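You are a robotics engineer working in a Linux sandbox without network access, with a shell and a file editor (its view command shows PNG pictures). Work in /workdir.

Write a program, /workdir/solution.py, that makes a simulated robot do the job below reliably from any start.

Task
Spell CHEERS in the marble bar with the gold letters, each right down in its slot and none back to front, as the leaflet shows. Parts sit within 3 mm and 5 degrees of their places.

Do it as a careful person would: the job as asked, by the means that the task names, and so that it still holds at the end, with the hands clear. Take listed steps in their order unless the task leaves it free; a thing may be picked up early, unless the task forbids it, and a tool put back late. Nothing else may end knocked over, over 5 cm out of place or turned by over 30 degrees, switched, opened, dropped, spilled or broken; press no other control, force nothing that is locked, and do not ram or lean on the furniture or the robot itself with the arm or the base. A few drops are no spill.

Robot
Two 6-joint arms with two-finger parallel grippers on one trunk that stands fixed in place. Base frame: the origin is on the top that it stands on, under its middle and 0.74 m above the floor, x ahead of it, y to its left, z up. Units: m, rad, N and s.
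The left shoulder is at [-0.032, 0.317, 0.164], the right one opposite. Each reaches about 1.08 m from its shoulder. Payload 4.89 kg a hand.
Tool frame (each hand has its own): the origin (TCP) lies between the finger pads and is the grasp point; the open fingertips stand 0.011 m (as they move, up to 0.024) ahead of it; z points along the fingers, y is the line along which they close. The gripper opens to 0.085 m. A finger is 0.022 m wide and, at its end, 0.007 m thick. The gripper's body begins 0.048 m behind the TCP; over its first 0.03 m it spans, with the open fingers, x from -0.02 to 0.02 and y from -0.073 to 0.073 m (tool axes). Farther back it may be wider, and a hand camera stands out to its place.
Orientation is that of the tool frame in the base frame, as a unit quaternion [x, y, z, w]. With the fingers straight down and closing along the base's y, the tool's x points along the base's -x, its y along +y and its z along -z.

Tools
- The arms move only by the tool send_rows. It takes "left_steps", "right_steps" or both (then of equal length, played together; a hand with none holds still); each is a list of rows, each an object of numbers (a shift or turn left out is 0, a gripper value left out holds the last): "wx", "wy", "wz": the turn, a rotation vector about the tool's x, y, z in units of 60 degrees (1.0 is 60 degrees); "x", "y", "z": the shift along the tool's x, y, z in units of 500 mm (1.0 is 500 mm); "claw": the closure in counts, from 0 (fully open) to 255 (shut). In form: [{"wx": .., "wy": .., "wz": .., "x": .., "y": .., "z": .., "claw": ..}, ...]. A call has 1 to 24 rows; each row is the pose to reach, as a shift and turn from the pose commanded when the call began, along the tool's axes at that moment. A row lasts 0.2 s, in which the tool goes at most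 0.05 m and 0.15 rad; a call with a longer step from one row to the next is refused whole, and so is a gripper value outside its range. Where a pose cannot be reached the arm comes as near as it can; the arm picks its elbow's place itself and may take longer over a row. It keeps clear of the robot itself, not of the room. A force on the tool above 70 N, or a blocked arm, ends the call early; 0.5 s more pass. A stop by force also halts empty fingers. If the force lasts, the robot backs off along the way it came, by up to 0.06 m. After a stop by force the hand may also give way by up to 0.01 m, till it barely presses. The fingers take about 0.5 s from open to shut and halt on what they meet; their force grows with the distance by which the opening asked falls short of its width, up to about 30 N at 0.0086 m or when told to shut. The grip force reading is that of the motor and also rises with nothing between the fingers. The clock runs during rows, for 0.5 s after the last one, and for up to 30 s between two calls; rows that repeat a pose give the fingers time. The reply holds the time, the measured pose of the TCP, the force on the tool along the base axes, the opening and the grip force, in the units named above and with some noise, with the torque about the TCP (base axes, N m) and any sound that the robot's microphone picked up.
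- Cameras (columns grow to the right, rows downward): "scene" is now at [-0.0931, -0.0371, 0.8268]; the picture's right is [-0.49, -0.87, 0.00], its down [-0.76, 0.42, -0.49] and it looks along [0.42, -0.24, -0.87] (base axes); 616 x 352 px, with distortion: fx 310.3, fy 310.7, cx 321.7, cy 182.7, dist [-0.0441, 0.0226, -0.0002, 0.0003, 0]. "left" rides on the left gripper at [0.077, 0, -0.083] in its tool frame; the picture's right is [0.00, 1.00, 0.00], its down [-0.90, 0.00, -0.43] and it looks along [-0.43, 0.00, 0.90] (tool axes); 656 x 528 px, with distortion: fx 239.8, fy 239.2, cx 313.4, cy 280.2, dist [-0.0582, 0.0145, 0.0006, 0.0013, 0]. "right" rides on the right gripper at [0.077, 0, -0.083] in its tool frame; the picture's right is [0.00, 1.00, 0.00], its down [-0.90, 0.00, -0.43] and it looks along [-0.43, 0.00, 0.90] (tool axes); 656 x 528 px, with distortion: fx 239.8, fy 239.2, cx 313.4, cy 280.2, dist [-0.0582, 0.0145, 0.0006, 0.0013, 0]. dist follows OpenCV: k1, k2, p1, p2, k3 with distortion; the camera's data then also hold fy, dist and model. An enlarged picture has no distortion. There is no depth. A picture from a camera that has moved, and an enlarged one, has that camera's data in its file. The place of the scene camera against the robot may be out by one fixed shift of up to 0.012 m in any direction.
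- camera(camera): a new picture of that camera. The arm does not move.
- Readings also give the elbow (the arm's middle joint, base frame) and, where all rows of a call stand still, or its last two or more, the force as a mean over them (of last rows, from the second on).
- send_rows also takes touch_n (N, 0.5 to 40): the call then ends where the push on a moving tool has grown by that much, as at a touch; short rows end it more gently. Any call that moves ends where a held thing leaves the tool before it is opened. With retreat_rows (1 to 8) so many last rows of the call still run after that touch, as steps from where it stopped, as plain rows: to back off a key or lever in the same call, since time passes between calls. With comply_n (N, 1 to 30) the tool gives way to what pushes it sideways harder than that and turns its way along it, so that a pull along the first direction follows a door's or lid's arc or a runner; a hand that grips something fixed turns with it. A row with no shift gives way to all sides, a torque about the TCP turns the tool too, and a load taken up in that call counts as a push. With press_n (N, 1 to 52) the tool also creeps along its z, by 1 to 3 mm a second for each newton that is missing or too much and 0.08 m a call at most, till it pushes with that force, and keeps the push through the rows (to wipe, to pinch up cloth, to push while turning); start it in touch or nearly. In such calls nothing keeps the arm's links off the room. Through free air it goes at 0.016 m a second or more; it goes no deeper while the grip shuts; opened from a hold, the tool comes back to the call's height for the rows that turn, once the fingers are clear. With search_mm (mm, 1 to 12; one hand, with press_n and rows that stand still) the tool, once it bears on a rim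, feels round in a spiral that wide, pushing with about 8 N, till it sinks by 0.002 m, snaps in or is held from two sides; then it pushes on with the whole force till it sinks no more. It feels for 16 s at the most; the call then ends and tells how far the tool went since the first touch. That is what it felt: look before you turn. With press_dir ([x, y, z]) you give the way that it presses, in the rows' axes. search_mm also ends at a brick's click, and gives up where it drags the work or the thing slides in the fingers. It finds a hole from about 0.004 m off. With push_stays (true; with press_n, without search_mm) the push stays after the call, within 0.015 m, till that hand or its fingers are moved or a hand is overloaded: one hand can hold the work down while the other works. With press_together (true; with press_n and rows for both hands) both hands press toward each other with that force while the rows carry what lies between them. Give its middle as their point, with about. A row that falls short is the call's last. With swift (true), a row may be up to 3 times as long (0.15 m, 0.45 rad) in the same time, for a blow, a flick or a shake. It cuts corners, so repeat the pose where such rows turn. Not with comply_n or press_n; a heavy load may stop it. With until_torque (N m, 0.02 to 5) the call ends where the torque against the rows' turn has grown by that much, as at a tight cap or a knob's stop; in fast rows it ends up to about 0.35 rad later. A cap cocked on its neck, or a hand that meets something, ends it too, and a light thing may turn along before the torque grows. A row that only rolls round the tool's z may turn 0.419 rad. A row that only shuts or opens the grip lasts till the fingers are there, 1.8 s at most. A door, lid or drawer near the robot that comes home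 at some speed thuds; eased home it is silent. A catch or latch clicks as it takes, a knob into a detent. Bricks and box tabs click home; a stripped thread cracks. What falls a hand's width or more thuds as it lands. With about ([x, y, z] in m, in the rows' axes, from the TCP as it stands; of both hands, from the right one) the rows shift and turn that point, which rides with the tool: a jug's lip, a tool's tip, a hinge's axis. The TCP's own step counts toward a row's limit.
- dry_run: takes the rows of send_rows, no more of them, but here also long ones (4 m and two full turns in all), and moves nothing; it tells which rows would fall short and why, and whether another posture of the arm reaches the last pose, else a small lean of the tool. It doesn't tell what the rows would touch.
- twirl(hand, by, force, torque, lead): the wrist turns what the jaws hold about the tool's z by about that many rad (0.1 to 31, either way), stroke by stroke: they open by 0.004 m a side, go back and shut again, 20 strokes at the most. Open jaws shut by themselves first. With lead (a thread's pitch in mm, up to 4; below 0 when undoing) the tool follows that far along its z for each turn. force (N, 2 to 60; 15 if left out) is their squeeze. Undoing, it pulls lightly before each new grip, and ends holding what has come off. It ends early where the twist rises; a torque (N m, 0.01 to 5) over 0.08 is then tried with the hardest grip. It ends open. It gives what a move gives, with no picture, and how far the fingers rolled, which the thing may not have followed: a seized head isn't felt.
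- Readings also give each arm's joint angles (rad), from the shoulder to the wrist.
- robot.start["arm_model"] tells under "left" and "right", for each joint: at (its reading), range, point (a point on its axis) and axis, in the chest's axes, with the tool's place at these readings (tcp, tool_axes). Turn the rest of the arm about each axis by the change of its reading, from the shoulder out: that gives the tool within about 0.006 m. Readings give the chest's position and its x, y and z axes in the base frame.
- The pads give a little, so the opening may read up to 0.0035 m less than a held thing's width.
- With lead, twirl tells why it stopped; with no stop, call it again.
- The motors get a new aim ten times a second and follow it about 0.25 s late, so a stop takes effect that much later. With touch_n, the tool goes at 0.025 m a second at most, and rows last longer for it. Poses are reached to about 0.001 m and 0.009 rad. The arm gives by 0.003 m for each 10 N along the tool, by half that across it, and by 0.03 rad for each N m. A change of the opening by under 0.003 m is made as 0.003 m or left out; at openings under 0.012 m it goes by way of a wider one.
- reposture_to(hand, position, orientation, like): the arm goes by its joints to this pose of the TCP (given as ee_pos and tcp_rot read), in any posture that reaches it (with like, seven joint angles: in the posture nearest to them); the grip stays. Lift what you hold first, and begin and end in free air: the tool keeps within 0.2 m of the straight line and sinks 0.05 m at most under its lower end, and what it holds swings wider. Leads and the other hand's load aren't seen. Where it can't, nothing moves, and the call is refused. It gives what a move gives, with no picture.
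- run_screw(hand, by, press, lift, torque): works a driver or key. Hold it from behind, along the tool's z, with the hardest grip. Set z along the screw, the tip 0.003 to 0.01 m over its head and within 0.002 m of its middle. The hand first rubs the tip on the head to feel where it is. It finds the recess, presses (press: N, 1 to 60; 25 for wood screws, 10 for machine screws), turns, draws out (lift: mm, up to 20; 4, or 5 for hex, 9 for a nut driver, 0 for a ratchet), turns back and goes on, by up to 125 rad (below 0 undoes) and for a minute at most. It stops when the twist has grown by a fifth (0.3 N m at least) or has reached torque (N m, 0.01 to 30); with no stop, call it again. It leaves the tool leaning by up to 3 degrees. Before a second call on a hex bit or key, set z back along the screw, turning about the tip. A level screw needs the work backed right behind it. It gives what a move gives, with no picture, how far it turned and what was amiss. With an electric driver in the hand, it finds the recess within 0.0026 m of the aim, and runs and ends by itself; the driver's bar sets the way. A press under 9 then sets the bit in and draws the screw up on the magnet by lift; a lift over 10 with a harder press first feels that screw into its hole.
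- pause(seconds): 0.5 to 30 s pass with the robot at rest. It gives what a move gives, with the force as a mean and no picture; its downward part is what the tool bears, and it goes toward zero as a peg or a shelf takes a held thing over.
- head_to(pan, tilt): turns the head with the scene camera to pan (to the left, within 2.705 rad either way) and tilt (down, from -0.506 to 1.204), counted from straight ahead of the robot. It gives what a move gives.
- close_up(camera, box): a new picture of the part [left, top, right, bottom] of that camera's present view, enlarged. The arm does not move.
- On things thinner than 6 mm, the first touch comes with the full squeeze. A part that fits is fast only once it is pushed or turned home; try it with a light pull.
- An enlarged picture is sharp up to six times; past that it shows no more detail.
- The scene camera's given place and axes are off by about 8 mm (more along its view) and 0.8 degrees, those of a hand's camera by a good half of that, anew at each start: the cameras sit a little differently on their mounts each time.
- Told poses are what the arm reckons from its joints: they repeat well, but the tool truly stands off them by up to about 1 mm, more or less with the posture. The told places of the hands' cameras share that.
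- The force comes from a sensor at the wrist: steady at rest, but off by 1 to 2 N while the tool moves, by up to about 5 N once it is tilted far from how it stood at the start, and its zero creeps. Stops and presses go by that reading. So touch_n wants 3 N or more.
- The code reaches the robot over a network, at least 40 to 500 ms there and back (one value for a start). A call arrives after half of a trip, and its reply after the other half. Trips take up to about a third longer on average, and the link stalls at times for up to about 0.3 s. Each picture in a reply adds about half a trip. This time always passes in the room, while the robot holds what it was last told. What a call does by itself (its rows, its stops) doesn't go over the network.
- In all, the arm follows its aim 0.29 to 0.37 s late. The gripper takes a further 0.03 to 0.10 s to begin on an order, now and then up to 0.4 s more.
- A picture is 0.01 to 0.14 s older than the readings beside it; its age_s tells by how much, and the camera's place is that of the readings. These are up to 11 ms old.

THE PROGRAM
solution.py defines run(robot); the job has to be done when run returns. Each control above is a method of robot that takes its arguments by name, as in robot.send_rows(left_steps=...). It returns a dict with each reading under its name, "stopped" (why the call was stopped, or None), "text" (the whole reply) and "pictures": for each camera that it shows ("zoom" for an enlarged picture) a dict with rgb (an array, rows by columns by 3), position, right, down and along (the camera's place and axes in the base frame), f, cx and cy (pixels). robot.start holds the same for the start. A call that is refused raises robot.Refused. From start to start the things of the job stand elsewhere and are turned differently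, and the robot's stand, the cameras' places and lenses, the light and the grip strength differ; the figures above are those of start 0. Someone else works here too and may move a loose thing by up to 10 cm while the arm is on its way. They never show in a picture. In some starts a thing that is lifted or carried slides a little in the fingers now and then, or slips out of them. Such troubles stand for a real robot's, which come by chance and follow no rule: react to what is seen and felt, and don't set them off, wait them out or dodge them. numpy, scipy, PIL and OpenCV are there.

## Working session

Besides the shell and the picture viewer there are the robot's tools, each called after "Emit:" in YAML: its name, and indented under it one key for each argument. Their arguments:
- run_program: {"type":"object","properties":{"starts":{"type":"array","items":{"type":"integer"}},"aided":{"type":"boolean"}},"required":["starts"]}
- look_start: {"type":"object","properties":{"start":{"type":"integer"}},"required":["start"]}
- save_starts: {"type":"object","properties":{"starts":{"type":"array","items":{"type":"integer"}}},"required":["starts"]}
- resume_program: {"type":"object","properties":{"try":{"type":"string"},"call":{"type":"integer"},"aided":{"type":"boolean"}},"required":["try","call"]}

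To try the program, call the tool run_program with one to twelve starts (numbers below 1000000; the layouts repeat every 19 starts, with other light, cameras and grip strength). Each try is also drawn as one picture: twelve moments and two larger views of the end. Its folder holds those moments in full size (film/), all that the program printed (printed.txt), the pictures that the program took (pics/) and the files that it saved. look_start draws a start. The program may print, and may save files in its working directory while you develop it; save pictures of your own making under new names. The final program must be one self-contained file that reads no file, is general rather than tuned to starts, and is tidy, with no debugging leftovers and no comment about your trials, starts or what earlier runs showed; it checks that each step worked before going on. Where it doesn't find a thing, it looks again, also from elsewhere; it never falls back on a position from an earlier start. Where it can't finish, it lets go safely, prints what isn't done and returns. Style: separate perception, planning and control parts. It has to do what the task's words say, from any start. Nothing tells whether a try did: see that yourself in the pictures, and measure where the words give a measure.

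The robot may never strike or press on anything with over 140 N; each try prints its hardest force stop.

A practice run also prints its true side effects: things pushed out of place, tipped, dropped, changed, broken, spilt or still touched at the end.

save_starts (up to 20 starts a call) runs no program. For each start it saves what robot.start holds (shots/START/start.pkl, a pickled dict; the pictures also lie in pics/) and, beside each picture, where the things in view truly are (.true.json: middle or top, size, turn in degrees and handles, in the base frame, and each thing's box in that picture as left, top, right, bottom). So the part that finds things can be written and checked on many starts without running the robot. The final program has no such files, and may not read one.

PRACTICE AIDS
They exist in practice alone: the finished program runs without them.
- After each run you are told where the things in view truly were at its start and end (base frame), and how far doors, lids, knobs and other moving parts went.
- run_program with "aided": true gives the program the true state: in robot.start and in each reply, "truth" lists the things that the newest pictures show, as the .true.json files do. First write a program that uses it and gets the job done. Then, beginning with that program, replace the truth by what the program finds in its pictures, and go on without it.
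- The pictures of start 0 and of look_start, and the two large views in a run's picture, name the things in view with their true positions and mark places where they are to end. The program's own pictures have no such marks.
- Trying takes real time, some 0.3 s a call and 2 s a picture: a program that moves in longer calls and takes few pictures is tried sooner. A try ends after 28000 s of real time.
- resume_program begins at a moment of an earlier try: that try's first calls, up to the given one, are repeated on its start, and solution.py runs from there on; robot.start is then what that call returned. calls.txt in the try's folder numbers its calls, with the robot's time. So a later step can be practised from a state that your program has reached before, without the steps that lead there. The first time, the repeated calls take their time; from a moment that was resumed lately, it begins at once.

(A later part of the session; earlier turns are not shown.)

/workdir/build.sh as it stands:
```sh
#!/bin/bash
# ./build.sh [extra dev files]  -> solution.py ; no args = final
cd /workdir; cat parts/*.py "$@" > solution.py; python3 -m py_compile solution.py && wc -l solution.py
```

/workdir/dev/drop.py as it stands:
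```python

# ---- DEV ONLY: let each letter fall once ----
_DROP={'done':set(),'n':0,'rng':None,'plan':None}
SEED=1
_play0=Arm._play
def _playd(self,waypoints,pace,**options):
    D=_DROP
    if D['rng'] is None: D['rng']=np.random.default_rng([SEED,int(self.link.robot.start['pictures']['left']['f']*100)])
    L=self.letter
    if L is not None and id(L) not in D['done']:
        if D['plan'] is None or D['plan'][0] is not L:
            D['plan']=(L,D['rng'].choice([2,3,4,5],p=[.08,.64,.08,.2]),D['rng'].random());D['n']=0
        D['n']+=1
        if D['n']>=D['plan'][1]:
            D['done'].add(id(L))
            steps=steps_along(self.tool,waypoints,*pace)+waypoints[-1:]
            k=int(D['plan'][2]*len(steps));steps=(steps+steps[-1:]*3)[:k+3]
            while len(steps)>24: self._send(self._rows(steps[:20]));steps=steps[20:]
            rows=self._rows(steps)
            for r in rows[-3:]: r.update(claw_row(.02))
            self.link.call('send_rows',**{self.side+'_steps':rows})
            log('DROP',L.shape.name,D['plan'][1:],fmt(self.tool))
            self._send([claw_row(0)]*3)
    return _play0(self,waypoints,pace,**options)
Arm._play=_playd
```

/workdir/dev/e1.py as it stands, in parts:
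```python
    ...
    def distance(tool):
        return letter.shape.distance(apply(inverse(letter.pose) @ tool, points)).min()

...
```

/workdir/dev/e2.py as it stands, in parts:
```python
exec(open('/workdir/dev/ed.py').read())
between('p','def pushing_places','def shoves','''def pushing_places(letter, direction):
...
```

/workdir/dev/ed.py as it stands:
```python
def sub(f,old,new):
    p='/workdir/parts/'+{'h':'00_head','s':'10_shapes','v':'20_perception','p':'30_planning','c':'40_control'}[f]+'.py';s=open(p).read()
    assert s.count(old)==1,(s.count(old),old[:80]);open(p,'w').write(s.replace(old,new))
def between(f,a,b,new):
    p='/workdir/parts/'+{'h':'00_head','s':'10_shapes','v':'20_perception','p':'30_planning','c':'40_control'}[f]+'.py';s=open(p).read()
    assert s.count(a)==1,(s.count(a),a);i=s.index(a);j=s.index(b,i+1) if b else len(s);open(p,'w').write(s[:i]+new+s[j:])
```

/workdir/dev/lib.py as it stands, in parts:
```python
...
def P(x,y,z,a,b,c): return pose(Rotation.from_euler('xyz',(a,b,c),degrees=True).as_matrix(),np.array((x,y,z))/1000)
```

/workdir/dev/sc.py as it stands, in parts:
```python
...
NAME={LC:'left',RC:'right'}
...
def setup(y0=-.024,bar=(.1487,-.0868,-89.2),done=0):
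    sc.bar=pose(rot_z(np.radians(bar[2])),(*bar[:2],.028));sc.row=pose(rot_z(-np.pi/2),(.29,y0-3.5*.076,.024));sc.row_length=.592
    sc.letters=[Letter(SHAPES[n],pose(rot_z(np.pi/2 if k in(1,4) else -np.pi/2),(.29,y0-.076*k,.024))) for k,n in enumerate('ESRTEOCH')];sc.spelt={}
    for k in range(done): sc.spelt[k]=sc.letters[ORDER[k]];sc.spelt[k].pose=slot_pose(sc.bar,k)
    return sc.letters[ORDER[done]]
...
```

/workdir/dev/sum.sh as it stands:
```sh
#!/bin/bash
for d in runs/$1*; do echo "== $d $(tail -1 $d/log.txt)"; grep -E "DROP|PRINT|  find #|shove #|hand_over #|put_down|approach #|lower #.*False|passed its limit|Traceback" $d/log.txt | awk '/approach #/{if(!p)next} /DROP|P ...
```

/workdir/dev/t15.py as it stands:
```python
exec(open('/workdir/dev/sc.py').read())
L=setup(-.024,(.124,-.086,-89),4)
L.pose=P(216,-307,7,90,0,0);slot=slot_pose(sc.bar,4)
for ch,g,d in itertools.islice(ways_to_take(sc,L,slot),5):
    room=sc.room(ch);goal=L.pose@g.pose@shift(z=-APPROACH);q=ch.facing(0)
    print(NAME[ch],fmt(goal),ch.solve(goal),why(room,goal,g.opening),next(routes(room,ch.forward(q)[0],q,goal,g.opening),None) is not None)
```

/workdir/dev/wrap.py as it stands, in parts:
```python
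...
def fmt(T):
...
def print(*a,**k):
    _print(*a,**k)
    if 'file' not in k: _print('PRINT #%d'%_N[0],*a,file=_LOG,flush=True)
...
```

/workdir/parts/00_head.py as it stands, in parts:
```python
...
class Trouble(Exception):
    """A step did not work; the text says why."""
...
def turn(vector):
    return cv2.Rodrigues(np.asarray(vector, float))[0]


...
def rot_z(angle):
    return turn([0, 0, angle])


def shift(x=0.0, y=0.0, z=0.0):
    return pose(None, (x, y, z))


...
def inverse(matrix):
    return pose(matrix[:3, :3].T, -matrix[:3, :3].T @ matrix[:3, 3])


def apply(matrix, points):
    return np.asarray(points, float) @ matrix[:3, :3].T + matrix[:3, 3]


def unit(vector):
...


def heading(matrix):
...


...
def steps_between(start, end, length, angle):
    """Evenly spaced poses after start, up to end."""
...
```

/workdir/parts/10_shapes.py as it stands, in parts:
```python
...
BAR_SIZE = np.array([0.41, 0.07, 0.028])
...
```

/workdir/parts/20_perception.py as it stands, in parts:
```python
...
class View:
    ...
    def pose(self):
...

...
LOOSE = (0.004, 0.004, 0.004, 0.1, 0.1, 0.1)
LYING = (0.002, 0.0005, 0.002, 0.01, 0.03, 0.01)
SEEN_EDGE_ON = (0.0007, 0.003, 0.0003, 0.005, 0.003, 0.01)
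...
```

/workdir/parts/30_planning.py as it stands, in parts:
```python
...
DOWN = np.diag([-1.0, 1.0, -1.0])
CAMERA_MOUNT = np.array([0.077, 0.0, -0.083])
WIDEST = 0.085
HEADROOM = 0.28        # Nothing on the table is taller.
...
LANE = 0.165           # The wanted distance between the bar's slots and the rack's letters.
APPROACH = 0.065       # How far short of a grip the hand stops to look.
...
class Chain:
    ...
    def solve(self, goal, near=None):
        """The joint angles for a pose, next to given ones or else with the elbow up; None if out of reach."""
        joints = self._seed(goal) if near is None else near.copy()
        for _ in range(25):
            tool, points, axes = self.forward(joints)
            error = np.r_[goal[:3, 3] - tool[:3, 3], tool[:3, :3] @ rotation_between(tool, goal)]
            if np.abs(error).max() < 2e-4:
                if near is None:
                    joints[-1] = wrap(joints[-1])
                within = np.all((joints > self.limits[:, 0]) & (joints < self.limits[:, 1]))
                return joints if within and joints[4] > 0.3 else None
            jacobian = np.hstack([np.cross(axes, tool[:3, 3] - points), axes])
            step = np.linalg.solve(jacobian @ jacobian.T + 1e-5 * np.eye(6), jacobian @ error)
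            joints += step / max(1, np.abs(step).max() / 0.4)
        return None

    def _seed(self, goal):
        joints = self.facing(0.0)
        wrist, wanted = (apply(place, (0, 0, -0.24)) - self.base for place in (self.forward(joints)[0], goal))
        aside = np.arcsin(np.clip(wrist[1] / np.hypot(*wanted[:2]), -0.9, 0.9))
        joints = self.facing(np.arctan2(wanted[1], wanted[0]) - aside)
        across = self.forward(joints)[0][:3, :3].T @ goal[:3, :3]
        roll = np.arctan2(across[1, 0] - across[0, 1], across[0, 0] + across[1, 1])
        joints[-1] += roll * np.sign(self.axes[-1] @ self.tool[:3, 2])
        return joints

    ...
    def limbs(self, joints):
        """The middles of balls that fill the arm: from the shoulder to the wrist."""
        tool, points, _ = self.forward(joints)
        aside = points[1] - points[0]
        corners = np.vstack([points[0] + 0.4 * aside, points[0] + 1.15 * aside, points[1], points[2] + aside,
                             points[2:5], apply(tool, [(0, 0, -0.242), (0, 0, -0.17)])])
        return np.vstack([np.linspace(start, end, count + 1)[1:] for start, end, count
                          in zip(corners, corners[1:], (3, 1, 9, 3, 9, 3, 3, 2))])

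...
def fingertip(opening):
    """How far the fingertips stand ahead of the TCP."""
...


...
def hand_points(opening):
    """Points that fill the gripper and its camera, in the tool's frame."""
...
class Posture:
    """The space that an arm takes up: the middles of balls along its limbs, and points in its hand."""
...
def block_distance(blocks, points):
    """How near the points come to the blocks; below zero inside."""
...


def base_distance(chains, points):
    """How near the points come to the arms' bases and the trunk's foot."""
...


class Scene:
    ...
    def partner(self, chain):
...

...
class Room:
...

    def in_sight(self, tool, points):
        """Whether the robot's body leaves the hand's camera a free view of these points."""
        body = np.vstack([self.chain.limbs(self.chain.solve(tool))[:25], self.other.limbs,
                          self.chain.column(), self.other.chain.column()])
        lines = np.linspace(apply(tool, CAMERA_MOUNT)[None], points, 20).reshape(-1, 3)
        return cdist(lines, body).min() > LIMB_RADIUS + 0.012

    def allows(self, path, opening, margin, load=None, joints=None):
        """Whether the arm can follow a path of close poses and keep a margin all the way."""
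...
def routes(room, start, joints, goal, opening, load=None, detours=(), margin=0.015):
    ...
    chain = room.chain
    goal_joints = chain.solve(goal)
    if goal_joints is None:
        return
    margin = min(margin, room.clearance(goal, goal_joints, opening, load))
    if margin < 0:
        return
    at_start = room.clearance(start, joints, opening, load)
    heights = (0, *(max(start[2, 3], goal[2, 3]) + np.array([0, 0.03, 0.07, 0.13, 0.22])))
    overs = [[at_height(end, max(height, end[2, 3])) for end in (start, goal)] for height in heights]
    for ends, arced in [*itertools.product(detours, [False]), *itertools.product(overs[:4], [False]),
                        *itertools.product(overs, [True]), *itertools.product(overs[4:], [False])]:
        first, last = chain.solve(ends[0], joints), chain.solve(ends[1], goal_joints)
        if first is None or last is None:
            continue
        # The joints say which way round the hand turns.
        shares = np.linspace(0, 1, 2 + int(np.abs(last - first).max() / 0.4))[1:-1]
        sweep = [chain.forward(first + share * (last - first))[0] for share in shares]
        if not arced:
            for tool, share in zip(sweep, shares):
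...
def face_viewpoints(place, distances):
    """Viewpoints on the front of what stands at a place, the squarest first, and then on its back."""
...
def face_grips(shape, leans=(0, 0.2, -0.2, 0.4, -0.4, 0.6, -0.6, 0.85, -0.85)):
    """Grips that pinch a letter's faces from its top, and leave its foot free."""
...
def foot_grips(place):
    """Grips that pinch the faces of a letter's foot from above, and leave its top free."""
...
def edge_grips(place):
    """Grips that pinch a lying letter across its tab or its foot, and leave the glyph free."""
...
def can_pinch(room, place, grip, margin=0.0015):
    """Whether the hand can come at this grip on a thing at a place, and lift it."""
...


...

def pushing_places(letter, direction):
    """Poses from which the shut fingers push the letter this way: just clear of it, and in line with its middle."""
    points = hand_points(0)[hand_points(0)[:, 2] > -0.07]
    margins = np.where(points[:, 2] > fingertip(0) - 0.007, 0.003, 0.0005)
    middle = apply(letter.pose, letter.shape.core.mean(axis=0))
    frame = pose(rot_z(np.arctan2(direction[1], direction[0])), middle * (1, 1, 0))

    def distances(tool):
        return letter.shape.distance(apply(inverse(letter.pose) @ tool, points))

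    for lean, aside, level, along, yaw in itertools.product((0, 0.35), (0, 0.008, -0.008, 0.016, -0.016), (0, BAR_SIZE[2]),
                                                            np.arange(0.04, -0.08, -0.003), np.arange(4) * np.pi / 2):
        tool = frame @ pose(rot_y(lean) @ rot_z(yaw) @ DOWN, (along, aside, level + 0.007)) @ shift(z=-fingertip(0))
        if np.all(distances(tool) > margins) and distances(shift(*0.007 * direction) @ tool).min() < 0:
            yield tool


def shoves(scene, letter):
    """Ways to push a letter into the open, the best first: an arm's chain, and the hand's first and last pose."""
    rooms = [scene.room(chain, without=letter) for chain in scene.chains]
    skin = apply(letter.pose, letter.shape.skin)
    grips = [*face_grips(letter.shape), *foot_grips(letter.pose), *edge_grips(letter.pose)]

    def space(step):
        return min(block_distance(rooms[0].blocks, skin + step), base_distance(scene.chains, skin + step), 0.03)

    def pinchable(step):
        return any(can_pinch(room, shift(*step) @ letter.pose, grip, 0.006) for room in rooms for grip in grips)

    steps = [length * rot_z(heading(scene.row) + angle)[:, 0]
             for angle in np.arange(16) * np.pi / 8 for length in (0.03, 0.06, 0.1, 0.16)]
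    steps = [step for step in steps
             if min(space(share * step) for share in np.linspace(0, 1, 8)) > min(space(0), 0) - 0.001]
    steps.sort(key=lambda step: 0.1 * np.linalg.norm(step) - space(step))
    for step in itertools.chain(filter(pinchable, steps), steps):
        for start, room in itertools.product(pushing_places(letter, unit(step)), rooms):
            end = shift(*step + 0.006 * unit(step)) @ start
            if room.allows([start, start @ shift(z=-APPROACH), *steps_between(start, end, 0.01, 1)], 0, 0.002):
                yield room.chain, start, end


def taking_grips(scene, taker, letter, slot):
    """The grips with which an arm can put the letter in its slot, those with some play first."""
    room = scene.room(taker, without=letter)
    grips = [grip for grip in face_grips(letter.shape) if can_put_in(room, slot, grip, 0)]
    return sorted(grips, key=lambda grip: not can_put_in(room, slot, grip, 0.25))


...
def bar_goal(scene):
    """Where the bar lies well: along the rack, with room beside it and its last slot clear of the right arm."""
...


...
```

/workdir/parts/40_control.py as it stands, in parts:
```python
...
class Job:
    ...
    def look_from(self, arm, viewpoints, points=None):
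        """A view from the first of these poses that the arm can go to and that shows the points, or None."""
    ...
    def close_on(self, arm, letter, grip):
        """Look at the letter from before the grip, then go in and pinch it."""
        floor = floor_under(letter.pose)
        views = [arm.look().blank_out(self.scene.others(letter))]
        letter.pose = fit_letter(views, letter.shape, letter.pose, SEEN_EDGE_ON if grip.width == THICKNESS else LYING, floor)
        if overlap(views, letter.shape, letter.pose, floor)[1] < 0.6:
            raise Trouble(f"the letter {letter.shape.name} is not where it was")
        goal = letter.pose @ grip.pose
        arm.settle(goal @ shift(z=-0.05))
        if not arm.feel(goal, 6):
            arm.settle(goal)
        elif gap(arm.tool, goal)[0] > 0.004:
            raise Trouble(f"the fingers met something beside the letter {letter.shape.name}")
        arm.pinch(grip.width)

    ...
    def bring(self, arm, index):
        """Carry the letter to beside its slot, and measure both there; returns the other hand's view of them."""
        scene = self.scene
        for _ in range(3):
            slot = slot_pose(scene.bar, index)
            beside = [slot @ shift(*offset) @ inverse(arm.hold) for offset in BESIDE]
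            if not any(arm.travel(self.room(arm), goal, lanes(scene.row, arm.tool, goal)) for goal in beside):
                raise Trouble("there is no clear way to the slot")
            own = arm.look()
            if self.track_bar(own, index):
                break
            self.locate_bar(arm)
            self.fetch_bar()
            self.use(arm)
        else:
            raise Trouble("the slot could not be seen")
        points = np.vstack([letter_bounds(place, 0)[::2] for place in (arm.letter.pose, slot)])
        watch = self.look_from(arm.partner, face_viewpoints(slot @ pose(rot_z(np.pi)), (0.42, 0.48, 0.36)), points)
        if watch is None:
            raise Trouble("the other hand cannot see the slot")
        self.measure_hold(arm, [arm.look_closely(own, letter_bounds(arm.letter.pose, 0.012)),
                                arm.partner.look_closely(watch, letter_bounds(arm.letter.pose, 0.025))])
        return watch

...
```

View /workdir/m1.png

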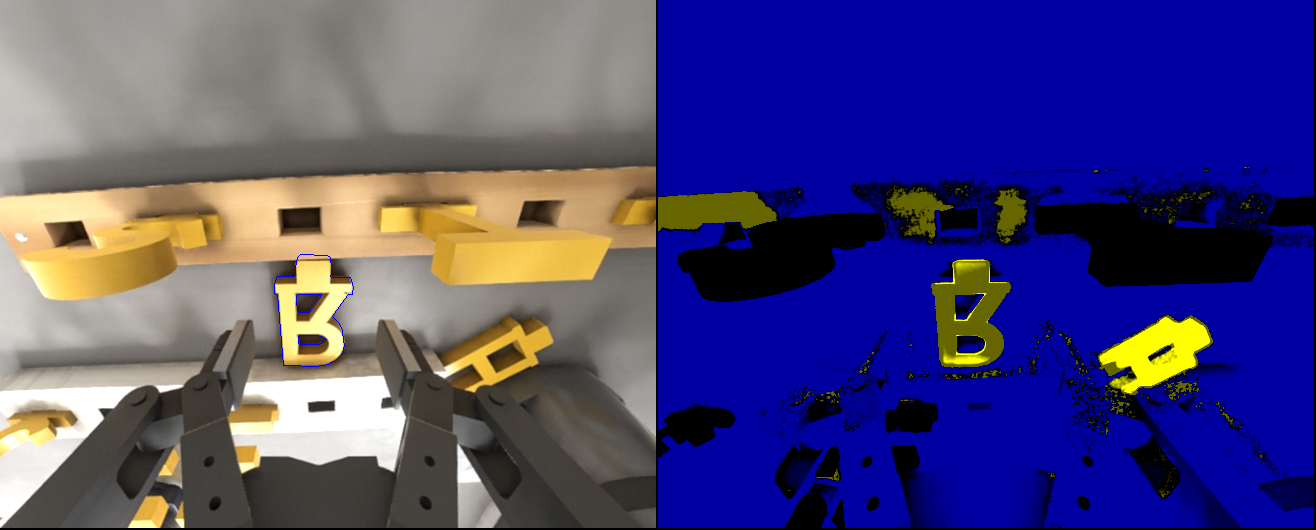

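```bash
cd /workdir; cat > dev/e3.py <<'E'
exec(open('/workdir/dev/ed.py').read())
sub('v','LYING = (0.002, 0.0005, 0.002, 0.01, 0.03, 0.01)','LYING = (0.002, 0.0001, 0.002, 0.002, 0.03, 0.002)')
sub('c','letter.pose, floor)[1] < 0.6:','letter.pose, floor)[1] < 0.4:')
sub('p','''                return joints if within and joints[4] > 0.3 else None
''','''                steady = joints[4] > 0.3 and np.linalg.norm((apply(tool, WRIST) - self.base)[:2]) > 0.16
                return joints if within and steady else None
''')
sub('p','apply(place, (0, 0, -0.24)) - self.base','apply(place, WRIST) - self.base')
sub('p','apply(tool, [(0, 0, -0.242), (0, 0, -0.17)])','apply(tool, [WRIST, (0, 0, -0.17)])')
sub('p','CAMERA_MOUNT = np.array([0.077, 0.0, -0.083])\n','CAMERA_MOUNT = np.array([0.077, 0.0, -0.083])  # In the tool\'s frame, as is the wrist.\nWRIST = np.array([0.0, 0.0, -0.242])\n')
sub('p','''    heights = (0, *(max(start[2, 3], goal[2, 3]) + np.array([0, 0.03, 0.07, 0.13, 0.22])))
''','''    low, high = sorted((start[2, 3], goal[2, 3]))
    heights = (0, high, high + 0.03, high + 0.07, low + 0.06, low + 0.13, high + 0.13, high + 0.22)
''')
sub('p','itertools.product(overs[:4], [False])','itertools.product(overs[:6], [False])')
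sub('p','itertools.product(overs[4:], [False])','itertools.product(overs[6:], [False])')
between('p','def pushing_places','def taking_grips','''def pushing_places(letter, direction):
    """Poses from which the shut fingers push the letter this way: just clear of it, those in line with its middle first."""
    points = hand_points(0)[hand_points(0)[:, 2] > -0.03]
    margins = np.where(points[:, 2] > fingertip(0) - 0.007, 0.003, 0.0005)
    middle = apply(letter.pose, letter.shape.core.mean(axis=0))
    frame = pose(rot_z(np.arctan2(direction[1], direction[0])), middle * (1, 1, 0))
    leans = [(0, 0, 0), (0, 0.35, 0), (0.35, 0, 0), (-0.35, 0, 0), (0, 0.7, 0), (0.6, 0.3, 0), (-0.6, 0.3, 0)]
    steps = np.outer(np.arange(-0.08, 0.06, 0.003), direction)
    for aside, lean, level, yaw in itertools.product(sorted(np.linspace(-0.04, 0.04, 11), key=abs), leans,
                                                     (0, BAR_SIZE[2]), (0, np.pi / 2)):
        tool = frame @ pose(turn(lean) @ rot_z(yaw) @ DOWN, (0, aside, level + 0.006 + 0.006 * np.linalg.norm(lean)))
        tool = tool @ shift(z=-fingertip(0))
        swept = apply(inverse(letter.pose), apply(tool, points) + steps[:, None])
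        distances = letter.shape.distance(swept.reshape(-1, 3)).reshape(len(steps), -1)
        clear, touching = np.all(distances > margins, axis=1), distances.min(axis=1) < 0
        for step in steps[:-3][clear[:-3] & ~clear[1:-2] & touching[3:]][::-1]:
            yield from (shift(*step) @ tool @ pose(rot_z(roll)) for roll in (0, np.pi))


def shoves(scene, letter):
    """Ways to push a letter into the open, the best first: an arm's chain, and the hand's first and last pose."""
    rooms = [scene.room(chain, without=letter) for chain in scene.chains]
    skin = apply(letter.pose, letter.shape.skin)
    middle = apply(bar_goal(scene), (0, LANE / 2, 0))
    grips = [*face_grips(letter.shape), *foot_grips(letter.pose), *edge_grips(letter.pose)]

    def space(step):
        return min(block_distance(rooms[0].blocks, skin + step), base_distance(scene.chains, skin + step), 0.02)

    def cost(step):
        return 0.1 * np.linalg.norm(step) + 0.2 * max(np.linalg.norm(letter.middle + step - middle), 0.12) - space(step)

    def pinchable(step):
        return any(can_pinch(room, shift(*step) @ letter.pose, grip, 0.006) for room in rooms for grip in grips)

    @functools.cache
    def starts(angle):
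        return [(room, start) for start in pushing_places(letter, rot_z(angle)[:, 0]) for room in rooms
                if room.fits_hand(start, 0) and room.allows([start, start @ shift(z=-APPROACH)], 0, 0.002)]

    pushes = [(angle, length * rot_z(angle)[:, 0])
              for angle in heading(scene.row) + np.arange(16) * np.pi / 8 for length in (0.03, 0.06, 0.1, 0.16)]
    pushes = sorted((push for push in pushes
                     if min(space(share * push[1]) for share in np.linspace(0, 1, 8)) > min(space(0), 0) - 0.001),
                    key=lambda push: cost(push[1]))
    for angle, step in itertools.chain((push for push in pushes if pinchable(push[1])), pushes):
        for room, start in starts(angle)[:40]:
            end = shift(*step + 0.006 * unit(step)) @ start
            if room.allows(steps_between(start, end, 0.01, 1), 0, 0.002):
                yield room.chain, start, end


''')
sub('p','''    def in_sight(self, tool, points):''','''    def fits_hand(self, tool, opening):
        """A quick first test that leaves out the arms."""
        hand = apply(tool, hand_points(opening)[::3])
        return base_distance((self.chain, self.other.chain), hand) > -0.005 and block_distance(self.blocks, hand) > 0

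    def in_sight(self, tool, points):''')
sub('c','''        watch = self.look_from(arm.partner, face_viewpoints(slot @ pose(rot_z(np.pi)), (0.42, 0.48, 0.36)), points)
''','''        seated = slot @ inverse(arm.hold)
        joints = arm.chain.solve(seated, arm.joints)
        if joints is None:
            raise Trouble(f"the letter {arm.letter.shape.name} cannot be turned upright as it is held")
        room = scene.room(arm.partner.chain, Posture(arm.chain, joints, seated, arm.opening))
        watch = self.look_from(arm.partner, (goal for goal in face_viewpoints(slot @ pose(rot_z(np.pi)), (0.42, 0.48, 0.36))
                                             if room.allows([goal], arm.partner.opening, 0.012)), points)
''')
E
python3 dev/e3.py
cat > dev/t14.py <<'E'
exec(open('/workdir/dev/sc.py').read())
for ix,p in ((0,P(181.8,90.4,7,90,0,145.1)),(1,P(178,-370,7,-90,0,28)),(1,P(195,-384,7,-90,0,33)),(1,P(175,-369,7,90,0,-143)),(4,P(213,-191,15,76,16,-33)),(4,P(216,-307,7,90,0,0))):
    L=setup(-.024,(.1227,-.0862,-89.4),ix);L.pose=p;t=time.time()
    w=next(shoves(sc,L),None);print(fmt(p),w and (NAME[w[0]],fmt(w[1]),fmt(w[2])),'%.1f'%(time.time()-t))
E
python3 dev/t14.py; python3 dev/t15.py | cut -c1-60,150-; python3 dev/t8.py | cut -c1-200
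```

```text
(181.8 90.4 7.0 | 90.0 0.0 145.1) ('left', '(183.2 128.6 30.6 | -180.0 20.1 -67.5)', '(208.5 67.6 30.6 | -180.0 20.1 -67.5)') 2.8
(178.0 -370.0 7.0 | -90.0 0.0 28.0) ('left', '(104.7 -310.8 30.6 | 180.0 20.1 67.5)', '(138.0 -324.5 30.6 | 180.0 20.1 67.5)') 2.5
(195.0 -384.0 7.0 | -90.0 0.0 33.0) ('left', '(120.2 -311.5 30.6 | 180.0 20.1 90.0)', '(156.2 -311.5 30.6 | 180.0 20.1 90.0)') 2.9
(175.0 -369.0 7.0 | 90.0 0.0 -143.0) ('left', '(97.9 -312.2 30.6 | 180.0 20.1 67.5)', '(131.1 -326.0 30.6 | 180.0 20.1 67.5)') 1.7
(213.0 -191.0 15.0 | 76.0 16.0 -33.0) ('left', '(149.7 -263.4 58.0 | 180.0 0.0 45.0)', '(175.2 -238.0 58.0 | 180.0 0.0 45.0)') 6.7
(216.0 -307.0 7.0 | 90.0 0.0 0.0) ('left', '(213.6 -398.6 30.0 | 180.0 0.0 -0.0)', '(213.6 -232.6 30.0 | 180.0 0.0 -0.0)') 5.4
left (216.0 -310.5 86.1 | 180.0 0.0 90.0) [ 1.1799  0.7074  r 0.069 limbs 0.083 hands 0.533 True
left (216.0 -310.5 86.1 | 180.0 -0.0 -90.0) [1.1799 0.7076 1069 limbs 0.083 hands 0.514 True
left (216.0 -334.1 85.6 | 180.0 -17.2 90.0) [ 1.2238  0.9543oor 0.066 limbs 0.088 hands 0.517 True
left (216.0 -315.9 89.8 | 180.0 -17.2 90.0) [ 1.2162  0.8953oor 0.065 limbs 0.092 hands 0.523 True
left (216.0 -310.5 86.1 | 180.0 0.0 90.0) [ 1.1799  0.7074  r 0.069 limbs 0.083 hands 0.533 True
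-0.024 (0.127, -0.087, -90.8)
  C right 180.0 0.0 -0.0) True 250,-468,137 250,89,137   watch 0 True True
  H right 180.0 0.0 -0.0) True 250,-544,137 250,23,137   watch 0 True True
  E right 0.0 0.0 -0.0) True 220,-24,132 220,-55,132   watch 0 True True
  E right 0.0 0.0 -0.0) True 250,-328,137 250,-121,137   watch 0 True True
  R right 0.0 -11.5 -0.0) True 220,-176,132 220,-187,132   watch 0 True True
  S right 0.0 -22.9 -0.0) True 220,-100,132 220,-253,132   watch 2 True False
-0.074 (0.127, -0.087, -90.8)
  C right 180.0 22.9 0.0) True 250,-518,137 250,89,137   watch 0 True True
  H right 180.0 0.0 -0.0) True 250,-594,137 250,23,137   watch 0 True True
  E right 0.0 0.0 -0.0) True 220,-74,132 220,-55,132   watch 0 True True
  E right 0.0 0.0 -0.0) True 250,-378,137 250,-121,137   watch 0 True True
  R right 0.0 -11.5 -0.0) True 220,-226,132 220,-187,132   watch 0 True True
  S right 0.0 -22.9 -0.0) True 220,-150,132 220,-253,132   watch 2 True False
-0.074 (0.135, -0.078, -90)
  C right 180.0 22.9 0.0) True None   watch 0 True True
  S right 0.0 -22.9 -0.0) True 220,-150,132 220,-243,132   watch 36 True True
-0.074 (0.115, -0.096, -86)
  C right 180.0 11.5 -0.0) True 250,-518,137 250,84,137   watch 0 True True
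  R right 0.0 -11.5 -0.0) True 220,-226,132 220,-191,132   watch 0 True True
  S right 0.0 -22.9 -0.0) False 220,-150,132 220,-257,132   watch 0 True False
-0.074 (0.115, -0.096, -94)
  C right 180.0 22.9 0.0) True 250,-518,137 250,77,137   watch 0 True True
  R right 0.0 -11.5 -0.0) True 220,-226,132 220,-198,132   watch 0 True True
  S right 0.0 -22.9 -0.0) False 220,-150,132 220,-264,132   watch 2 True False
```

```bash
cd /workdir; cat dev/t8.py
```

```text
exec(open('/workdir/dev/sc.py').read())
for y0,bar,ixs in ((-.024,(.127,-.087,-90.8),range(6)),(-.074,(.127,-.087,-90.8),range(6)),(-.074,(.135,-.078,-90),(0,5)),(-.074,(.115,-.096,-86),(0,4,5)),(-.074,(.115,-.096,-94),(0,4,5))):
  print(y0,bar)
  for ix in ixs:
    L=setup(y0,bar,ix);slot=slot_pose(sc.bar,ix);t=time.time()
    ch,g,_=next(ways_to_take(sc,L,slot));room=sc.room(ch,without=L);hold=inverse(g.pose)
    start=shift(z=.052)@L.pose@g.pose;goal=slot@shift(y=.052,z=.045)@g.pose
    skin=apply(hold,L.shape.skin);load=np.vstack([skin,skin[::2]+(0,0,SLIDE)])
    w=next(routes(room,start,ch.solve(start),goal,.014,load,lanes(sc.row,start,goal)),None)
    print(' ',L.shape.name,NAME[ch],fmt(g.pose)[18:],can_put_in(room,slot,g,.25),w and ' '.join('%.0f,%.0f,%.0f'%tuple(p[:3,3]*1000) for p in [w[0],w[-2]]),end='')
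    L.pose=goal@hold;oc=sc.partner(ch);r2=sc.room(oc,Posture(ch,ch.solve(goal),goal,.014));t=time.time()
    pts=np.vstack([letter_bounds(p,0)[::2] for p in (L.pose,slot)])
    for k,v in enumerate(face_viewpoints(slot@pose(rot_z(np.pi)),(.42,.48,.36))):
        if r2.allows([v],.03,.012) and r2.in_sight(v,pts):
            w=next(routes(r2,oc.parked.tool,oc.solve(oc.parked.tool),v,.03),None)
            if w:
                r3=sc.room(ch,Posture(oc,oc.solve(v),v,.03),L)
                print('   watch',k,can_put_in(r3,slot,g,0),can_put_in(r3,slot,g,.25));break
    else: print('   NO WATCH')
```

```bash
cd /workdir; sed -i "s/int(self.link.robot.start\['pictures'\]\['left'\]\['f'\]\*100)/int(self.link.robot.start['pictures']['left']['rgb'].sum())/; s/log('DROP',L.shape.name,D\['plan'\]\[1:\],/log('DROP',L.shape.name,'%d %.2f'%D['plan'][1:],/" dev/drop.py; ./build.sh dev/wrap.py dev/drop.py
```

```text
1873 solution.py
```

Emit:
run_program:
  starts: [12,7,10,15,1,17]
  aided: true

```text
start 12: the program ran to its end; ended at 1071 s after 567 calls; force stops 0; side effects: none; picture: runs/024_start12/film.png
truly, at the start (base frame, m): marble bar middle [0.193, -0.357, 0.014], turned -100.0 degrees; c-shaped letter middle [0.29, -0.53, 0.054], turned -90.0 degrees; h-shaped letter middle [0.29, -0.606, 0.055], turned -90.0 degrees; e-shaped letter middle [0.29, -0.074, 0.055], turned -90.0 degrees; e-shaped letter middle [0.29, -0.378, 0.055], turned 90.0 degrees; r-shaped letter middle [0.29, -0.226, 0.055], turned -90.0 degrees; s-shaped letter middle [0.29, -0.15, 0.054], turned 90.0 degrees; flute bowl middle [0.24, 0.152, 0.076], turned -90.0 degrees; flute bowl middle [0.285, 0.224, 0.076], turned -90.0 degrees; t-shaped letter middle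 [0.29, -0.302, 0.055], turned -90.0 degrees; flute bowl middle [0.195, 0.226, 0.076], turned -90.0 degrees
truly, at the end (base frame, m): marble bar middle [0.126, -0.087, 0.014], turned -89.0 degrees; c-shaped letter middle [0.124, 0.079, 0.058], turned -90.0 degrees; h-shaped letter middle [0.125, 0.012, 0.059], turned -89.0 degrees; e-shaped letter middle [0.125, -0.054, 0.059], turned -89.0 degrees; e-shaped letter middle [0.126, -0.12, 0.059], turned -89.0 degrees; r-shaped letter middle [0.127, -0.186, 0.059], turned -89.0 degrees; s-shaped letter middle [0.128, -0.252, 0.058], turned -89.0 degrees; flute leaflet middle [0.539, 0.42, 0.133], turned -90.0 degrees; t-shaped letter middle [0.29, -0.302, 0.055], turned -90.0 degrees; sign leaflet middle [0.59, -0.406, 0.133], turned -83.0 degrees; flute bowl middle [0.285, 0.224, 0.076], turned -90.0 degrees; flute bowl middle [0.24, 0.152, 0.076], turned -90.0 degrees; o-shaped letter middle [0.29, -0.454, 0.054], turned -90.0 degrees; flute bowl middle [0.195, 0.226, 0.076], turned -90.0 degrees
Trouble: the letter H slipped out of the fingers.
Trouble: the letter E slipped out of the fingers.
Trouble: the letter E slipped out of the fingers.
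Trouble: the letter R slipped out of the fingers.

start 7: the program ran to its end; ended at 1892 s after 890 calls; force stops 0; side effects: none; picture: runs/024_start7/film.png
truly, at the start (base frame, m): marble bar middle [0.185, -0.338, 0.014], turned -84.0 degrees; c-shaped letter middle [0.29, -0.48, 0.054], turned -90.0 degrees; h-shaped letter middle [0.29, -0.556, 0.055], turned -90.0 degrees; e-shaped letter middle [0.29, -0.024, 0.055], turned -90.0 degrees; e-shaped letter middle [0.29, -0.328, 0.055], turned 90.0 degrees; r-shaped letter middle [0.29, -0.176, 0.055], turned -90.0 degrees; s-shaped letter middle [0.29, -0.1, 0.054], turned 90.0 degrees; t-shaped letter middle [0.29, -0.252, 0.055], turned -90.0 degrees; flute bowl middle [0.24, 0.202, 0.076], turned -90.0 degrees; sign leaflet middle [0.556, -0.361, 0.133], turned -85.0 degrees; flute bowl middle [0.285, 0.274, 0.076], turned -90.0 degrees
truly, at the end (base frame, m): marble bar middle [0.125, -0.087, 0.014], turned -89.0 degrees; c-shaped letter middle [0.122, 0.078, 0.058], turned -89.0 degrees; h-shaped letter middle [0.123, 0.013, 0.059], turned 91.0 degrees; e-shaped letter middle [0.125, -0.054, 0.059], turned -89.0 degrees; e-shaped letter middle [0.126, -0.119, 0.059], turned -89.0 degrees; r-shaped letter middle [0.127, -0.185, 0.059], turned -88.0 degrees; s-shaped letter middle [0.128, -0.251, 0.058], turned -89.0 degrees; sign leaflet middle [0.556, -0.361, 0.133], turned -85.0 degrees; flute leaflet middle [0.539, 0.47, 0.133], turned -90.0 degrees; t-shaped letter middle [0.29, -0.252, 0.055], turned -93.0 degrees; flute bowl middle [0.285, 0.274, 0.076], turned -90.0 degrees; o-shaped letter middle [0.29, -0.404, 0.054], turned -90.0 degrees; flute bowl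 middle [0.24, 0.202, 0.076], turned -90.0 degrees; flute bowl middle [0.195, 0.276, 0.076], turned -90.0 degrees
Trouble: the letter C slipped out of the fingers.
Trouble: the letter H slipped out of the fingers.
Trouble: the letter E slipped out of the fingers.
Trouble: the letter E slipped out of the fingers.
Trouble: the letter R slipped out of the fingers.
Trouble: the letter S slipped out of the fingers.

start 10: the program ran to its end; ended at 2331 s after 1130 calls; force stops 0; side effects: none; picture: runs/024_start10/film.png
truly, at the start (base frame, m): marble bar middle [0.205, -0.273, 0.014], turned -96.0 degrees; c-shaped letter middle [0.29, -0.48, 0.054], turned -90.0 degrees; h-shaped letter middle [0.29, -0.556, 0.055], turned -90.0 degrees; e-shaped letter middle [0.29, -0.024, 0.055], turned -90.0 degrees; e-shaped letter middle [0.29, -0.328, 0.055], turned 90.0 degrees; r-shaped letter middle [0.29, -0.176, 0.055], turned -90.0 degrees; s-shaped letter middle [0.29, -0.1, 0.054], turned 90.0 degrees; t-shaped letter middle [0.29, -0.252, 0.055], turned -90.0 degrees; sign leaflet middle [0.456, -0.357, 0.133], turned -79.0 degrees; flute bowl middle [0.24, 0.202, 0.076], turned -90.0 degrees; flute bowl middle [0.285, 0.274, 0.076], turned -90.0 degrees
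truly, at the end (base frame, m): marble bar middle [0.125, -0.087, 0.014], turned -89.0 degrees; c-shaped letter middle [0.237, -0.318, 0.007], turned -4.0 degrees; h-shaped letter middle [0.123, 0.012, 0.059], turned -89.0 degrees; e-shaped letter middle [0.124, -0.054, 0.059], turned -89.0 degrees; e-shaped letter middle [0.125, -0.12, 0.059], turned -89.0 degrees; r-shaped letter middle [0.214, -0.081, 0.007], turned -136.0 degrees; s-shaped letter middle [0.127, -0.252, 0.058], turned -89.0 degrees; sign leaflet middle [0.456, -0.357, 0.133], turned -79.0 degrees; flute leaflet middle [0.539, 0.47, 0.133], turned -90.0 degrees; t-shaped letter middle [0.29, -0.252, 0.055], turned -90.0 degrees; flute bowl middle [0.285, 0.274, 0.076], turned -90.0 degrees; o-shaped letter middle [0.29, -0.404, 0.054], turned -90.0 degrees; flute bowl middle [0.24, 0.202, 0.076], turned -90.0 degrees; flute bowl middle [0.195, 0.276, 0.076], turned -90.0 degrees
Trouble: the letter C slipped out of the fingers.
Trouble: the letter C could not be got into its slot.
Trouble: the letter H slipped out of the fingers.
Trouble: the letter E slipped out of the fingers.
Trouble: the letter E slipped out of the fingers.
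Trouble: the left arm did not get there: out of reach.
Trouble: the letter R slipped out of the fingers.
Trouble: the fingers met something beside the letter R.
Trouble: the fingers met something beside the letter R.
Trouble: the letter R could not be got into its slot.
Trouble: the letter S slipped out of the fingers.
Not done: the letter C is not in slot 1.
Not done: the letter R is not in slot 5.

start 15: the program ran to its end; ended at 1347 s after 765 calls; force stops 0; side effects: none; picture: runs/024_start15/film.png
truly, at the start (base frame, m): marble bar middle [0.184, -0.243, 0.014], turned -81.0 degrees; c-shaped letter middle [0.29, -0.48, 0.054], turned -90.0 degrees; h-shaped letter middle [0.29, -0.556, 0.055], turned -90.0 degrees; e-shaped letter middle [0.29, -0.024, 0.055], turned -90.0 degrees; e-shaped letter middle [0.29, -0.328, 0.055], turned 90.0 degrees; r-shaped letter middle [0.29, -0.176, 0.055], turned -90.0 degrees; s-shaped letter middle [0.29, -0.1, 0.054], turned 90.0 degrees; sign leaflet middle [0.495, -0.344, 0.133], turned -90.0 degrees; o-shaped letter middle [0.29, -0.404, 0.054], turned -90.0 degrees; t-shaped letter middle [0.29, -0.252, 0.055], turned -90.0 degrees; flute bowl middle [0.24, 0.202, 0.076], turned -90.0 degrees; flute bowl middle [0.285, 0.274, 0.076], turned -90.0 degrees
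truly, at the end (base frame, m): marble bar middle [0.123, -0.085, 0.014], turned -85.0 degrees; c-shaped letter middle [0.109, 0.079, 0.058], turned -86.0 degrees; h-shaped letter middle [0.114, 0.013, 0.059], turned 94.0 degrees; e-shaped letter middle [0.12, -0.053, 0.059], turned -85.0 degrees; e-shaped letter middle [0.125, -0.118, 0.059], turned -86.0 degrees; r-shaped letter middle [0.131, -0.184, 0.059], turned -86.0 degrees; s-shaped letter middle [0.137, -0.249, 0.058], turned -86.0 degrees; sign leaflet middle [0.495, -0.344, 0.133], turned -90.0 degrees; flute leaflet middle [0.539, 0.47, 0.133], turned -90.0 degrees; t-shaped letter middle [0.29, -0.252, 0.055], turned -90.0 degrees; flute bowl middle [0.285, 0.274, 0.076], turned -90.0 degrees; o-shaped letter middle [0.29, -0.404, 0.054], turned -90.0 degrees; flute bowl middle [0.24, 0.202, 0.076], turned -90.0 degrees; flute bowl middle [0.195, 0.276, 0.076], turned -90.0 degrees
Trouble: the letter C slipped out of the fingers.
Trouble: the letter H slipped out of the fingers.
Trouble: the hands found no way to meet.
Trouble: the right arm did not get there: out of reach.
Trouble: the right arm did not get there: out of reach.
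Trouble: the letter E slipped out of the fingers.
Trouble: the letter R slipped out of the fingers.
Trouble: the letter S slipped out of the fingers.

start 1: the program ran to its end; ended at 1327 s after 653 calls; force stops 0; side effects: none; picture: runs/024_start1/film.png
truly, at the start (base frame, m): marble bar middle [0.201, -0.301, 0.014], turned -82.0 degrees; c-shaped letter middle [0.29, -0.48, 0.054], turned -90.0 degrees; h-shaped letter middle [0.29, -0.556, 0.055], turned -90.0 degrees; e-shaped letter middle [0.29, -0.024, 0.055], turned -90.0 degrees; e-shaped letter middle [0.29, -0.328, 0.055], turned 90.0 degrees; r-shaped letter middle [0.29, -0.176, 0.055], turned -90.0 degrees; s-shaped letter middle [0.29, -0.1, 0.054], turned 90.0 degrees; t-shaped letter middle [0.29, -0.252, 0.055], turned -90.0 degrees; flute bowl middle [0.24, 0.202, 0.076], turned -90.0 degrees; flute bowl middle [0.285, 0.274, 0.076], turned -90.0 degrees
truly, at the end (base frame, m): marble bar middle [0.123, -0.087, 0.014], turned -89.0 degrees; c-shaped letter middle [0.119, 0.078, 0.058], turned -89.0 degrees; h-shaped letter middle [0.12, 0.012, 0.059], turned -89.0 degrees; e-shaped letter middle [0.122, -0.054, 0.059], turned -89.0 degrees; e-shaped letter middle [0.124, -0.12, 0.059], turned -89.0 degrees; r-shaped letter middle [0.126, -0.186, 0.059], turned -89.0 degrees; s-shaped letter middle [0.127, -0.252, 0.058], turned -89.0 degrees; sign leaflet middle [0.451, -0.419, 0.133], turned -101.0 degrees; t-shaped letter middle [0.29, -0.252, 0.055], turned -90.0 degrees; flute leaflet middle [0.539, 0.47, 0.133], turned -90.0 degrees; flute bowl middle [0.285, 0.274, 0.076], turned -90.0 degrees; flute bowl middle [0.24, 0.202, 0.076], turned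 -90.0 degrees; o-shaped letter middle [0.29, -0.404, 0.054], turned -90.0 degrees; flute bowl middle [0.195, 0.276, 0.076], turned -90.0 degrees
Trouble: the letter C slipped out of the fingers.
Trouble: the letter H slipped out of the fingers.
Trouble: the letter E slipped out of the fingers.
Trouble: the letter E slipped out of the fingers.
Trouble: the letter R slipped out of the fingers.

start 17: the program ran to its end; ended at 1778 s after 929 calls; force stops 0; side effects: none; picture: runs/024_start17/film.png
truly, at the start (base frame, m): marble bar middle [0.217, -0.308, 0.014], turned -89.0 degrees; c-shaped letter middle [0.29, -0.48, 0.054], turned -90.0 degrees; h-shaped letter middle [0.29, -0.556, 0.055], turned -90.0 degrees; e-shaped letter middle [0.29, -0.024, 0.055], turned -90.0 degrees; e-shaped letter middle [0.29, -0.328, 0.055], turned 90.0 degrees; r-shaped letter middle [0.29, -0.176, 0.055], turned -90.0 degrees; s-shaped letter middle [0.29, -0.1, 0.054], turned 90.0 degrees; sign leaflet middle [0.548, -0.197, 0.133], turned -106.0 degrees; t-shaped letter middle [0.29, -0.252, 0.055], turned -90.0 degrees
truly, at the end (base frame, m): marble bar middle [0.123, -0.086, 0.014], turned -89.0 degrees; c-shaped letter middle [0.119, 0.079, 0.058], turned -88.0 degrees; h-shaped letter middle [0.121, 0.013, 0.059], turned -89.0 degrees; e-shaped letter middle [0.122, -0.053, 0.059], turned -89.0 degrees; e-shaped letter middle [0.124, -0.119, 0.059], turned -88.0 degrees; r-shaped letter middle [0.125, -0.185, 0.059], turned -88.0 degrees; s-shaped letter middle [0.127, -0.251, 0.058], turned -88.0 degrees; sign leaflet middle [0.548, -0.197, 0.133], turned -106.0 degrees; flute leaflet middle [0.539, 0.47, 0.133], turned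 -90.0 degrees; t-shaped letter middle [0.29, -0.252, 0.055], turned -90.0 degrees; flute bowl middle [0.285, 0.274, 0.076], turned -90.0 degrees; o-shaped letter middle [0.29, -0.404, 0.054], turned -90.0 degrees; flute bowl middle [0.24, 0.202, 0.076], turned -90.0 degrees; flute bowl middle [0.195, 0.276, 0.076], turned -90.0 degrees
Trouble: the letter C slipped out of the fingers.
Trouble: the letter H slipped out of the fingers.
Trouble: the hands found no way to meet.
Trouble: the letter E slipped out of the fingers.
Trouble: the letter E slipped out of the fingers.
Trouble: the letter R slipped out of the fingers.
Trouble: the letter S slipped out of the fingers.
```

```bash
cd /workdir; dev/sum.sh 024_start10 140 | grep -v "^approach.*True" | sed -n '1,24p;32,75p'
```

```text
== runs/024_start10 real 2177 cpu 271 clock 2331.0
DROP C 3 0.20 (249 -326 134 | 166 -0 -89)
PRINT #93 the letter C slipped out of the fingers.
find #97-114  C(244 -341 20 | -92 -31 22) TRUE c [0.234, -0.313, 0.019] 22.0, 92}
shove #114-120 C(219 -281 21 | -92 -31 22)] -> True 
find #124-141  C(245 -341 19 | -92 -29 21) TRUE c [0.234, -0.313, 0.019] 22.0, 92}
shove #141-147 C(220 -280 20 | -92 -29 21)] -> True 
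find #151-168  C(245 -341 19 | -92 -29 21) TRUE c [0.234, -0.313, 0.019] 22.0, 92}
shove #168-178 C(221 -280 19 | -92 -29 21)] -> True 
find #181-198  C(246 -341 19 | -92 -28 21) TRUE c [0.234, -0.313, 0.019] 22.0, 92}
shove #198-208 C(220 -280 19 | -92 -28 21)] -> True 
find #211-228  C(245 -341 20 | -92 -30 22) TRUE c [0.234, -0.313, 0.019] 22.0, 92}
shove #228-238 C(221 -280 20 | -92 -30 22)] -> True 
find #241-258  C(245 -341 19 | -92 -29 21) TRUE c [0.234, -0.313, 0.019] 22.0, 92}
shove #258-268 C(220 -280 20 | -92 -29 21)] -> True 
find #271-288  C(245 -341 20 | -91 -29 21) TRUE c [0.234, -0.313, 0.019] 22.0, 92}
shove #288-298 C(221 -280 19 | -91 -29 21)] -> True 
find #301-318  C(245 -341 20 | -92 -28 21) TRUE c [0.234, -0.313, 0.019] 22.0, 92}
shove #318-328 C(219 -280 20 | -92 -28 21)] -> True 
find #331-348  C(245 -341 20 | -92 -31 22) TRUE c [0.234, -0.313, 0.019] 22.0, 92}
shove #348-358 C(220 -280 21 | -92 -31 22)] -> True 
PRINT #358 the letter C could not be got into its slot.
DROP H 3 0.55 (258 -134 149 | 167 1 -88)
PRINT #379 the letter H slipped out of the fingers.
PRINT #603 the letter E slipped out of the fingers.
find #607-624  E(193 -316 13 | 65 -0 88) TRUE e [0.22, -0.317, 0.026] 88.0, 65}
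shove #624-633 E(178 -350 12 | 65 -0 88)] -> True 
find #635-652  E(179 -312 11 | 74 0 69) TRUE e [0.207, -0.322, 0.019] 69.0, 75}
!! shove #662 Trouble('the left arm did not get there: out of reach')
PRINT #662 the left arm did not get there: out of reach.
find #665-684  E(181 -308 12 | 75 2 62) TRUE e [0.207, -0.322, 0.019] 63.0, 75}
hand_over #701-731 left (124 -120 28 | 0 0 -88)] -> right 
DROP R 3 0.68 (182 -186 128 | -180 -11 -88)
PRINT #772 the letter R slipped out of the fingers.
find #776-791  R(203 -190 15 | 64 -5 -100) TRUE r [0.177, -0.185, 0.028] -100.0, 64}
shove #791-797 R(228 -129 15 | 64 -5 -100)] -> True 
find #799-814  R(218 -168 14 | 74 -15 -131) TRUE r [0.198, -0.148, 0.022] -131.0, 75}
shove #814-820 R(244 -141 14 | 74 -15 -131)] -> True 
find #822-840  R(220 -169 13 | 74 -15 -130) TRUE r [0.198, -0.148, 0.022] -131.0, 75}
shove #840-850 R(235 -137 14 | 74 -15 -130)] -> True 
find #853-870  R(235 -157 7 | 90 0 -132) TRUE r [0.214, -0.138, 0.007] -132.0, 90}
PRINT #879 the fingers met something beside the letter R.
find #883-898  R(235 -157 7 | 90 0 -132) TRUE r [0.214, -0.138, 0.007] -132.0, 90}
shove #898-905 R(235 -122 7 | 90 0 -132)] -> True 
find #908-923  R(236 -145 7 | 90 0 -138) TRUE r [0.217, -0.123, 0.007] -138.0, 90}
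shove #923-929 R(237 -181 7 | 90 0 -138)] -> True 
find #931-949  R(235 -156 7 | 90 0 -126) TRUE r [0.21, -0.137, 0.007] -126.0, 90}
shove #949-959 R(235 -119 7 | 90 0 -126)] -> True 
find #962-977  R(233 -136 7 | 90 0 -137) TRUE r [0.214, -0.114, 0.007] -137.0, 90}
PRINT #986 the fingers met something beside the letter R.
find #990-1007  R(234 -136 7 | 90 0 -137) TRUE r [0.214, -0.114, 0.007] -137.0, 90}
shove #1007-1014 R(232 -101 6 | 90 0 -137)] -> True 
PRINT #1014 the letter R could not be got into its slot.
DROP S 3 0.88 (221 -250 140 | 171 -22 -85)
PRINT #1036 the letter S slipped out of the fingers.
find #1040-1057  S(250 -309 29 | -98 8 150) TRUE s [0.235, -0.335, 0.025] 149.0, 98}
hand_over #1075-1104 left (126 -251 28 | 0 0 -89)] -> right 
PRINT #1130 Not done: the letter C is not in slot 1.
PRINT #1130 Not done: the letter R is not in slot 5.
```

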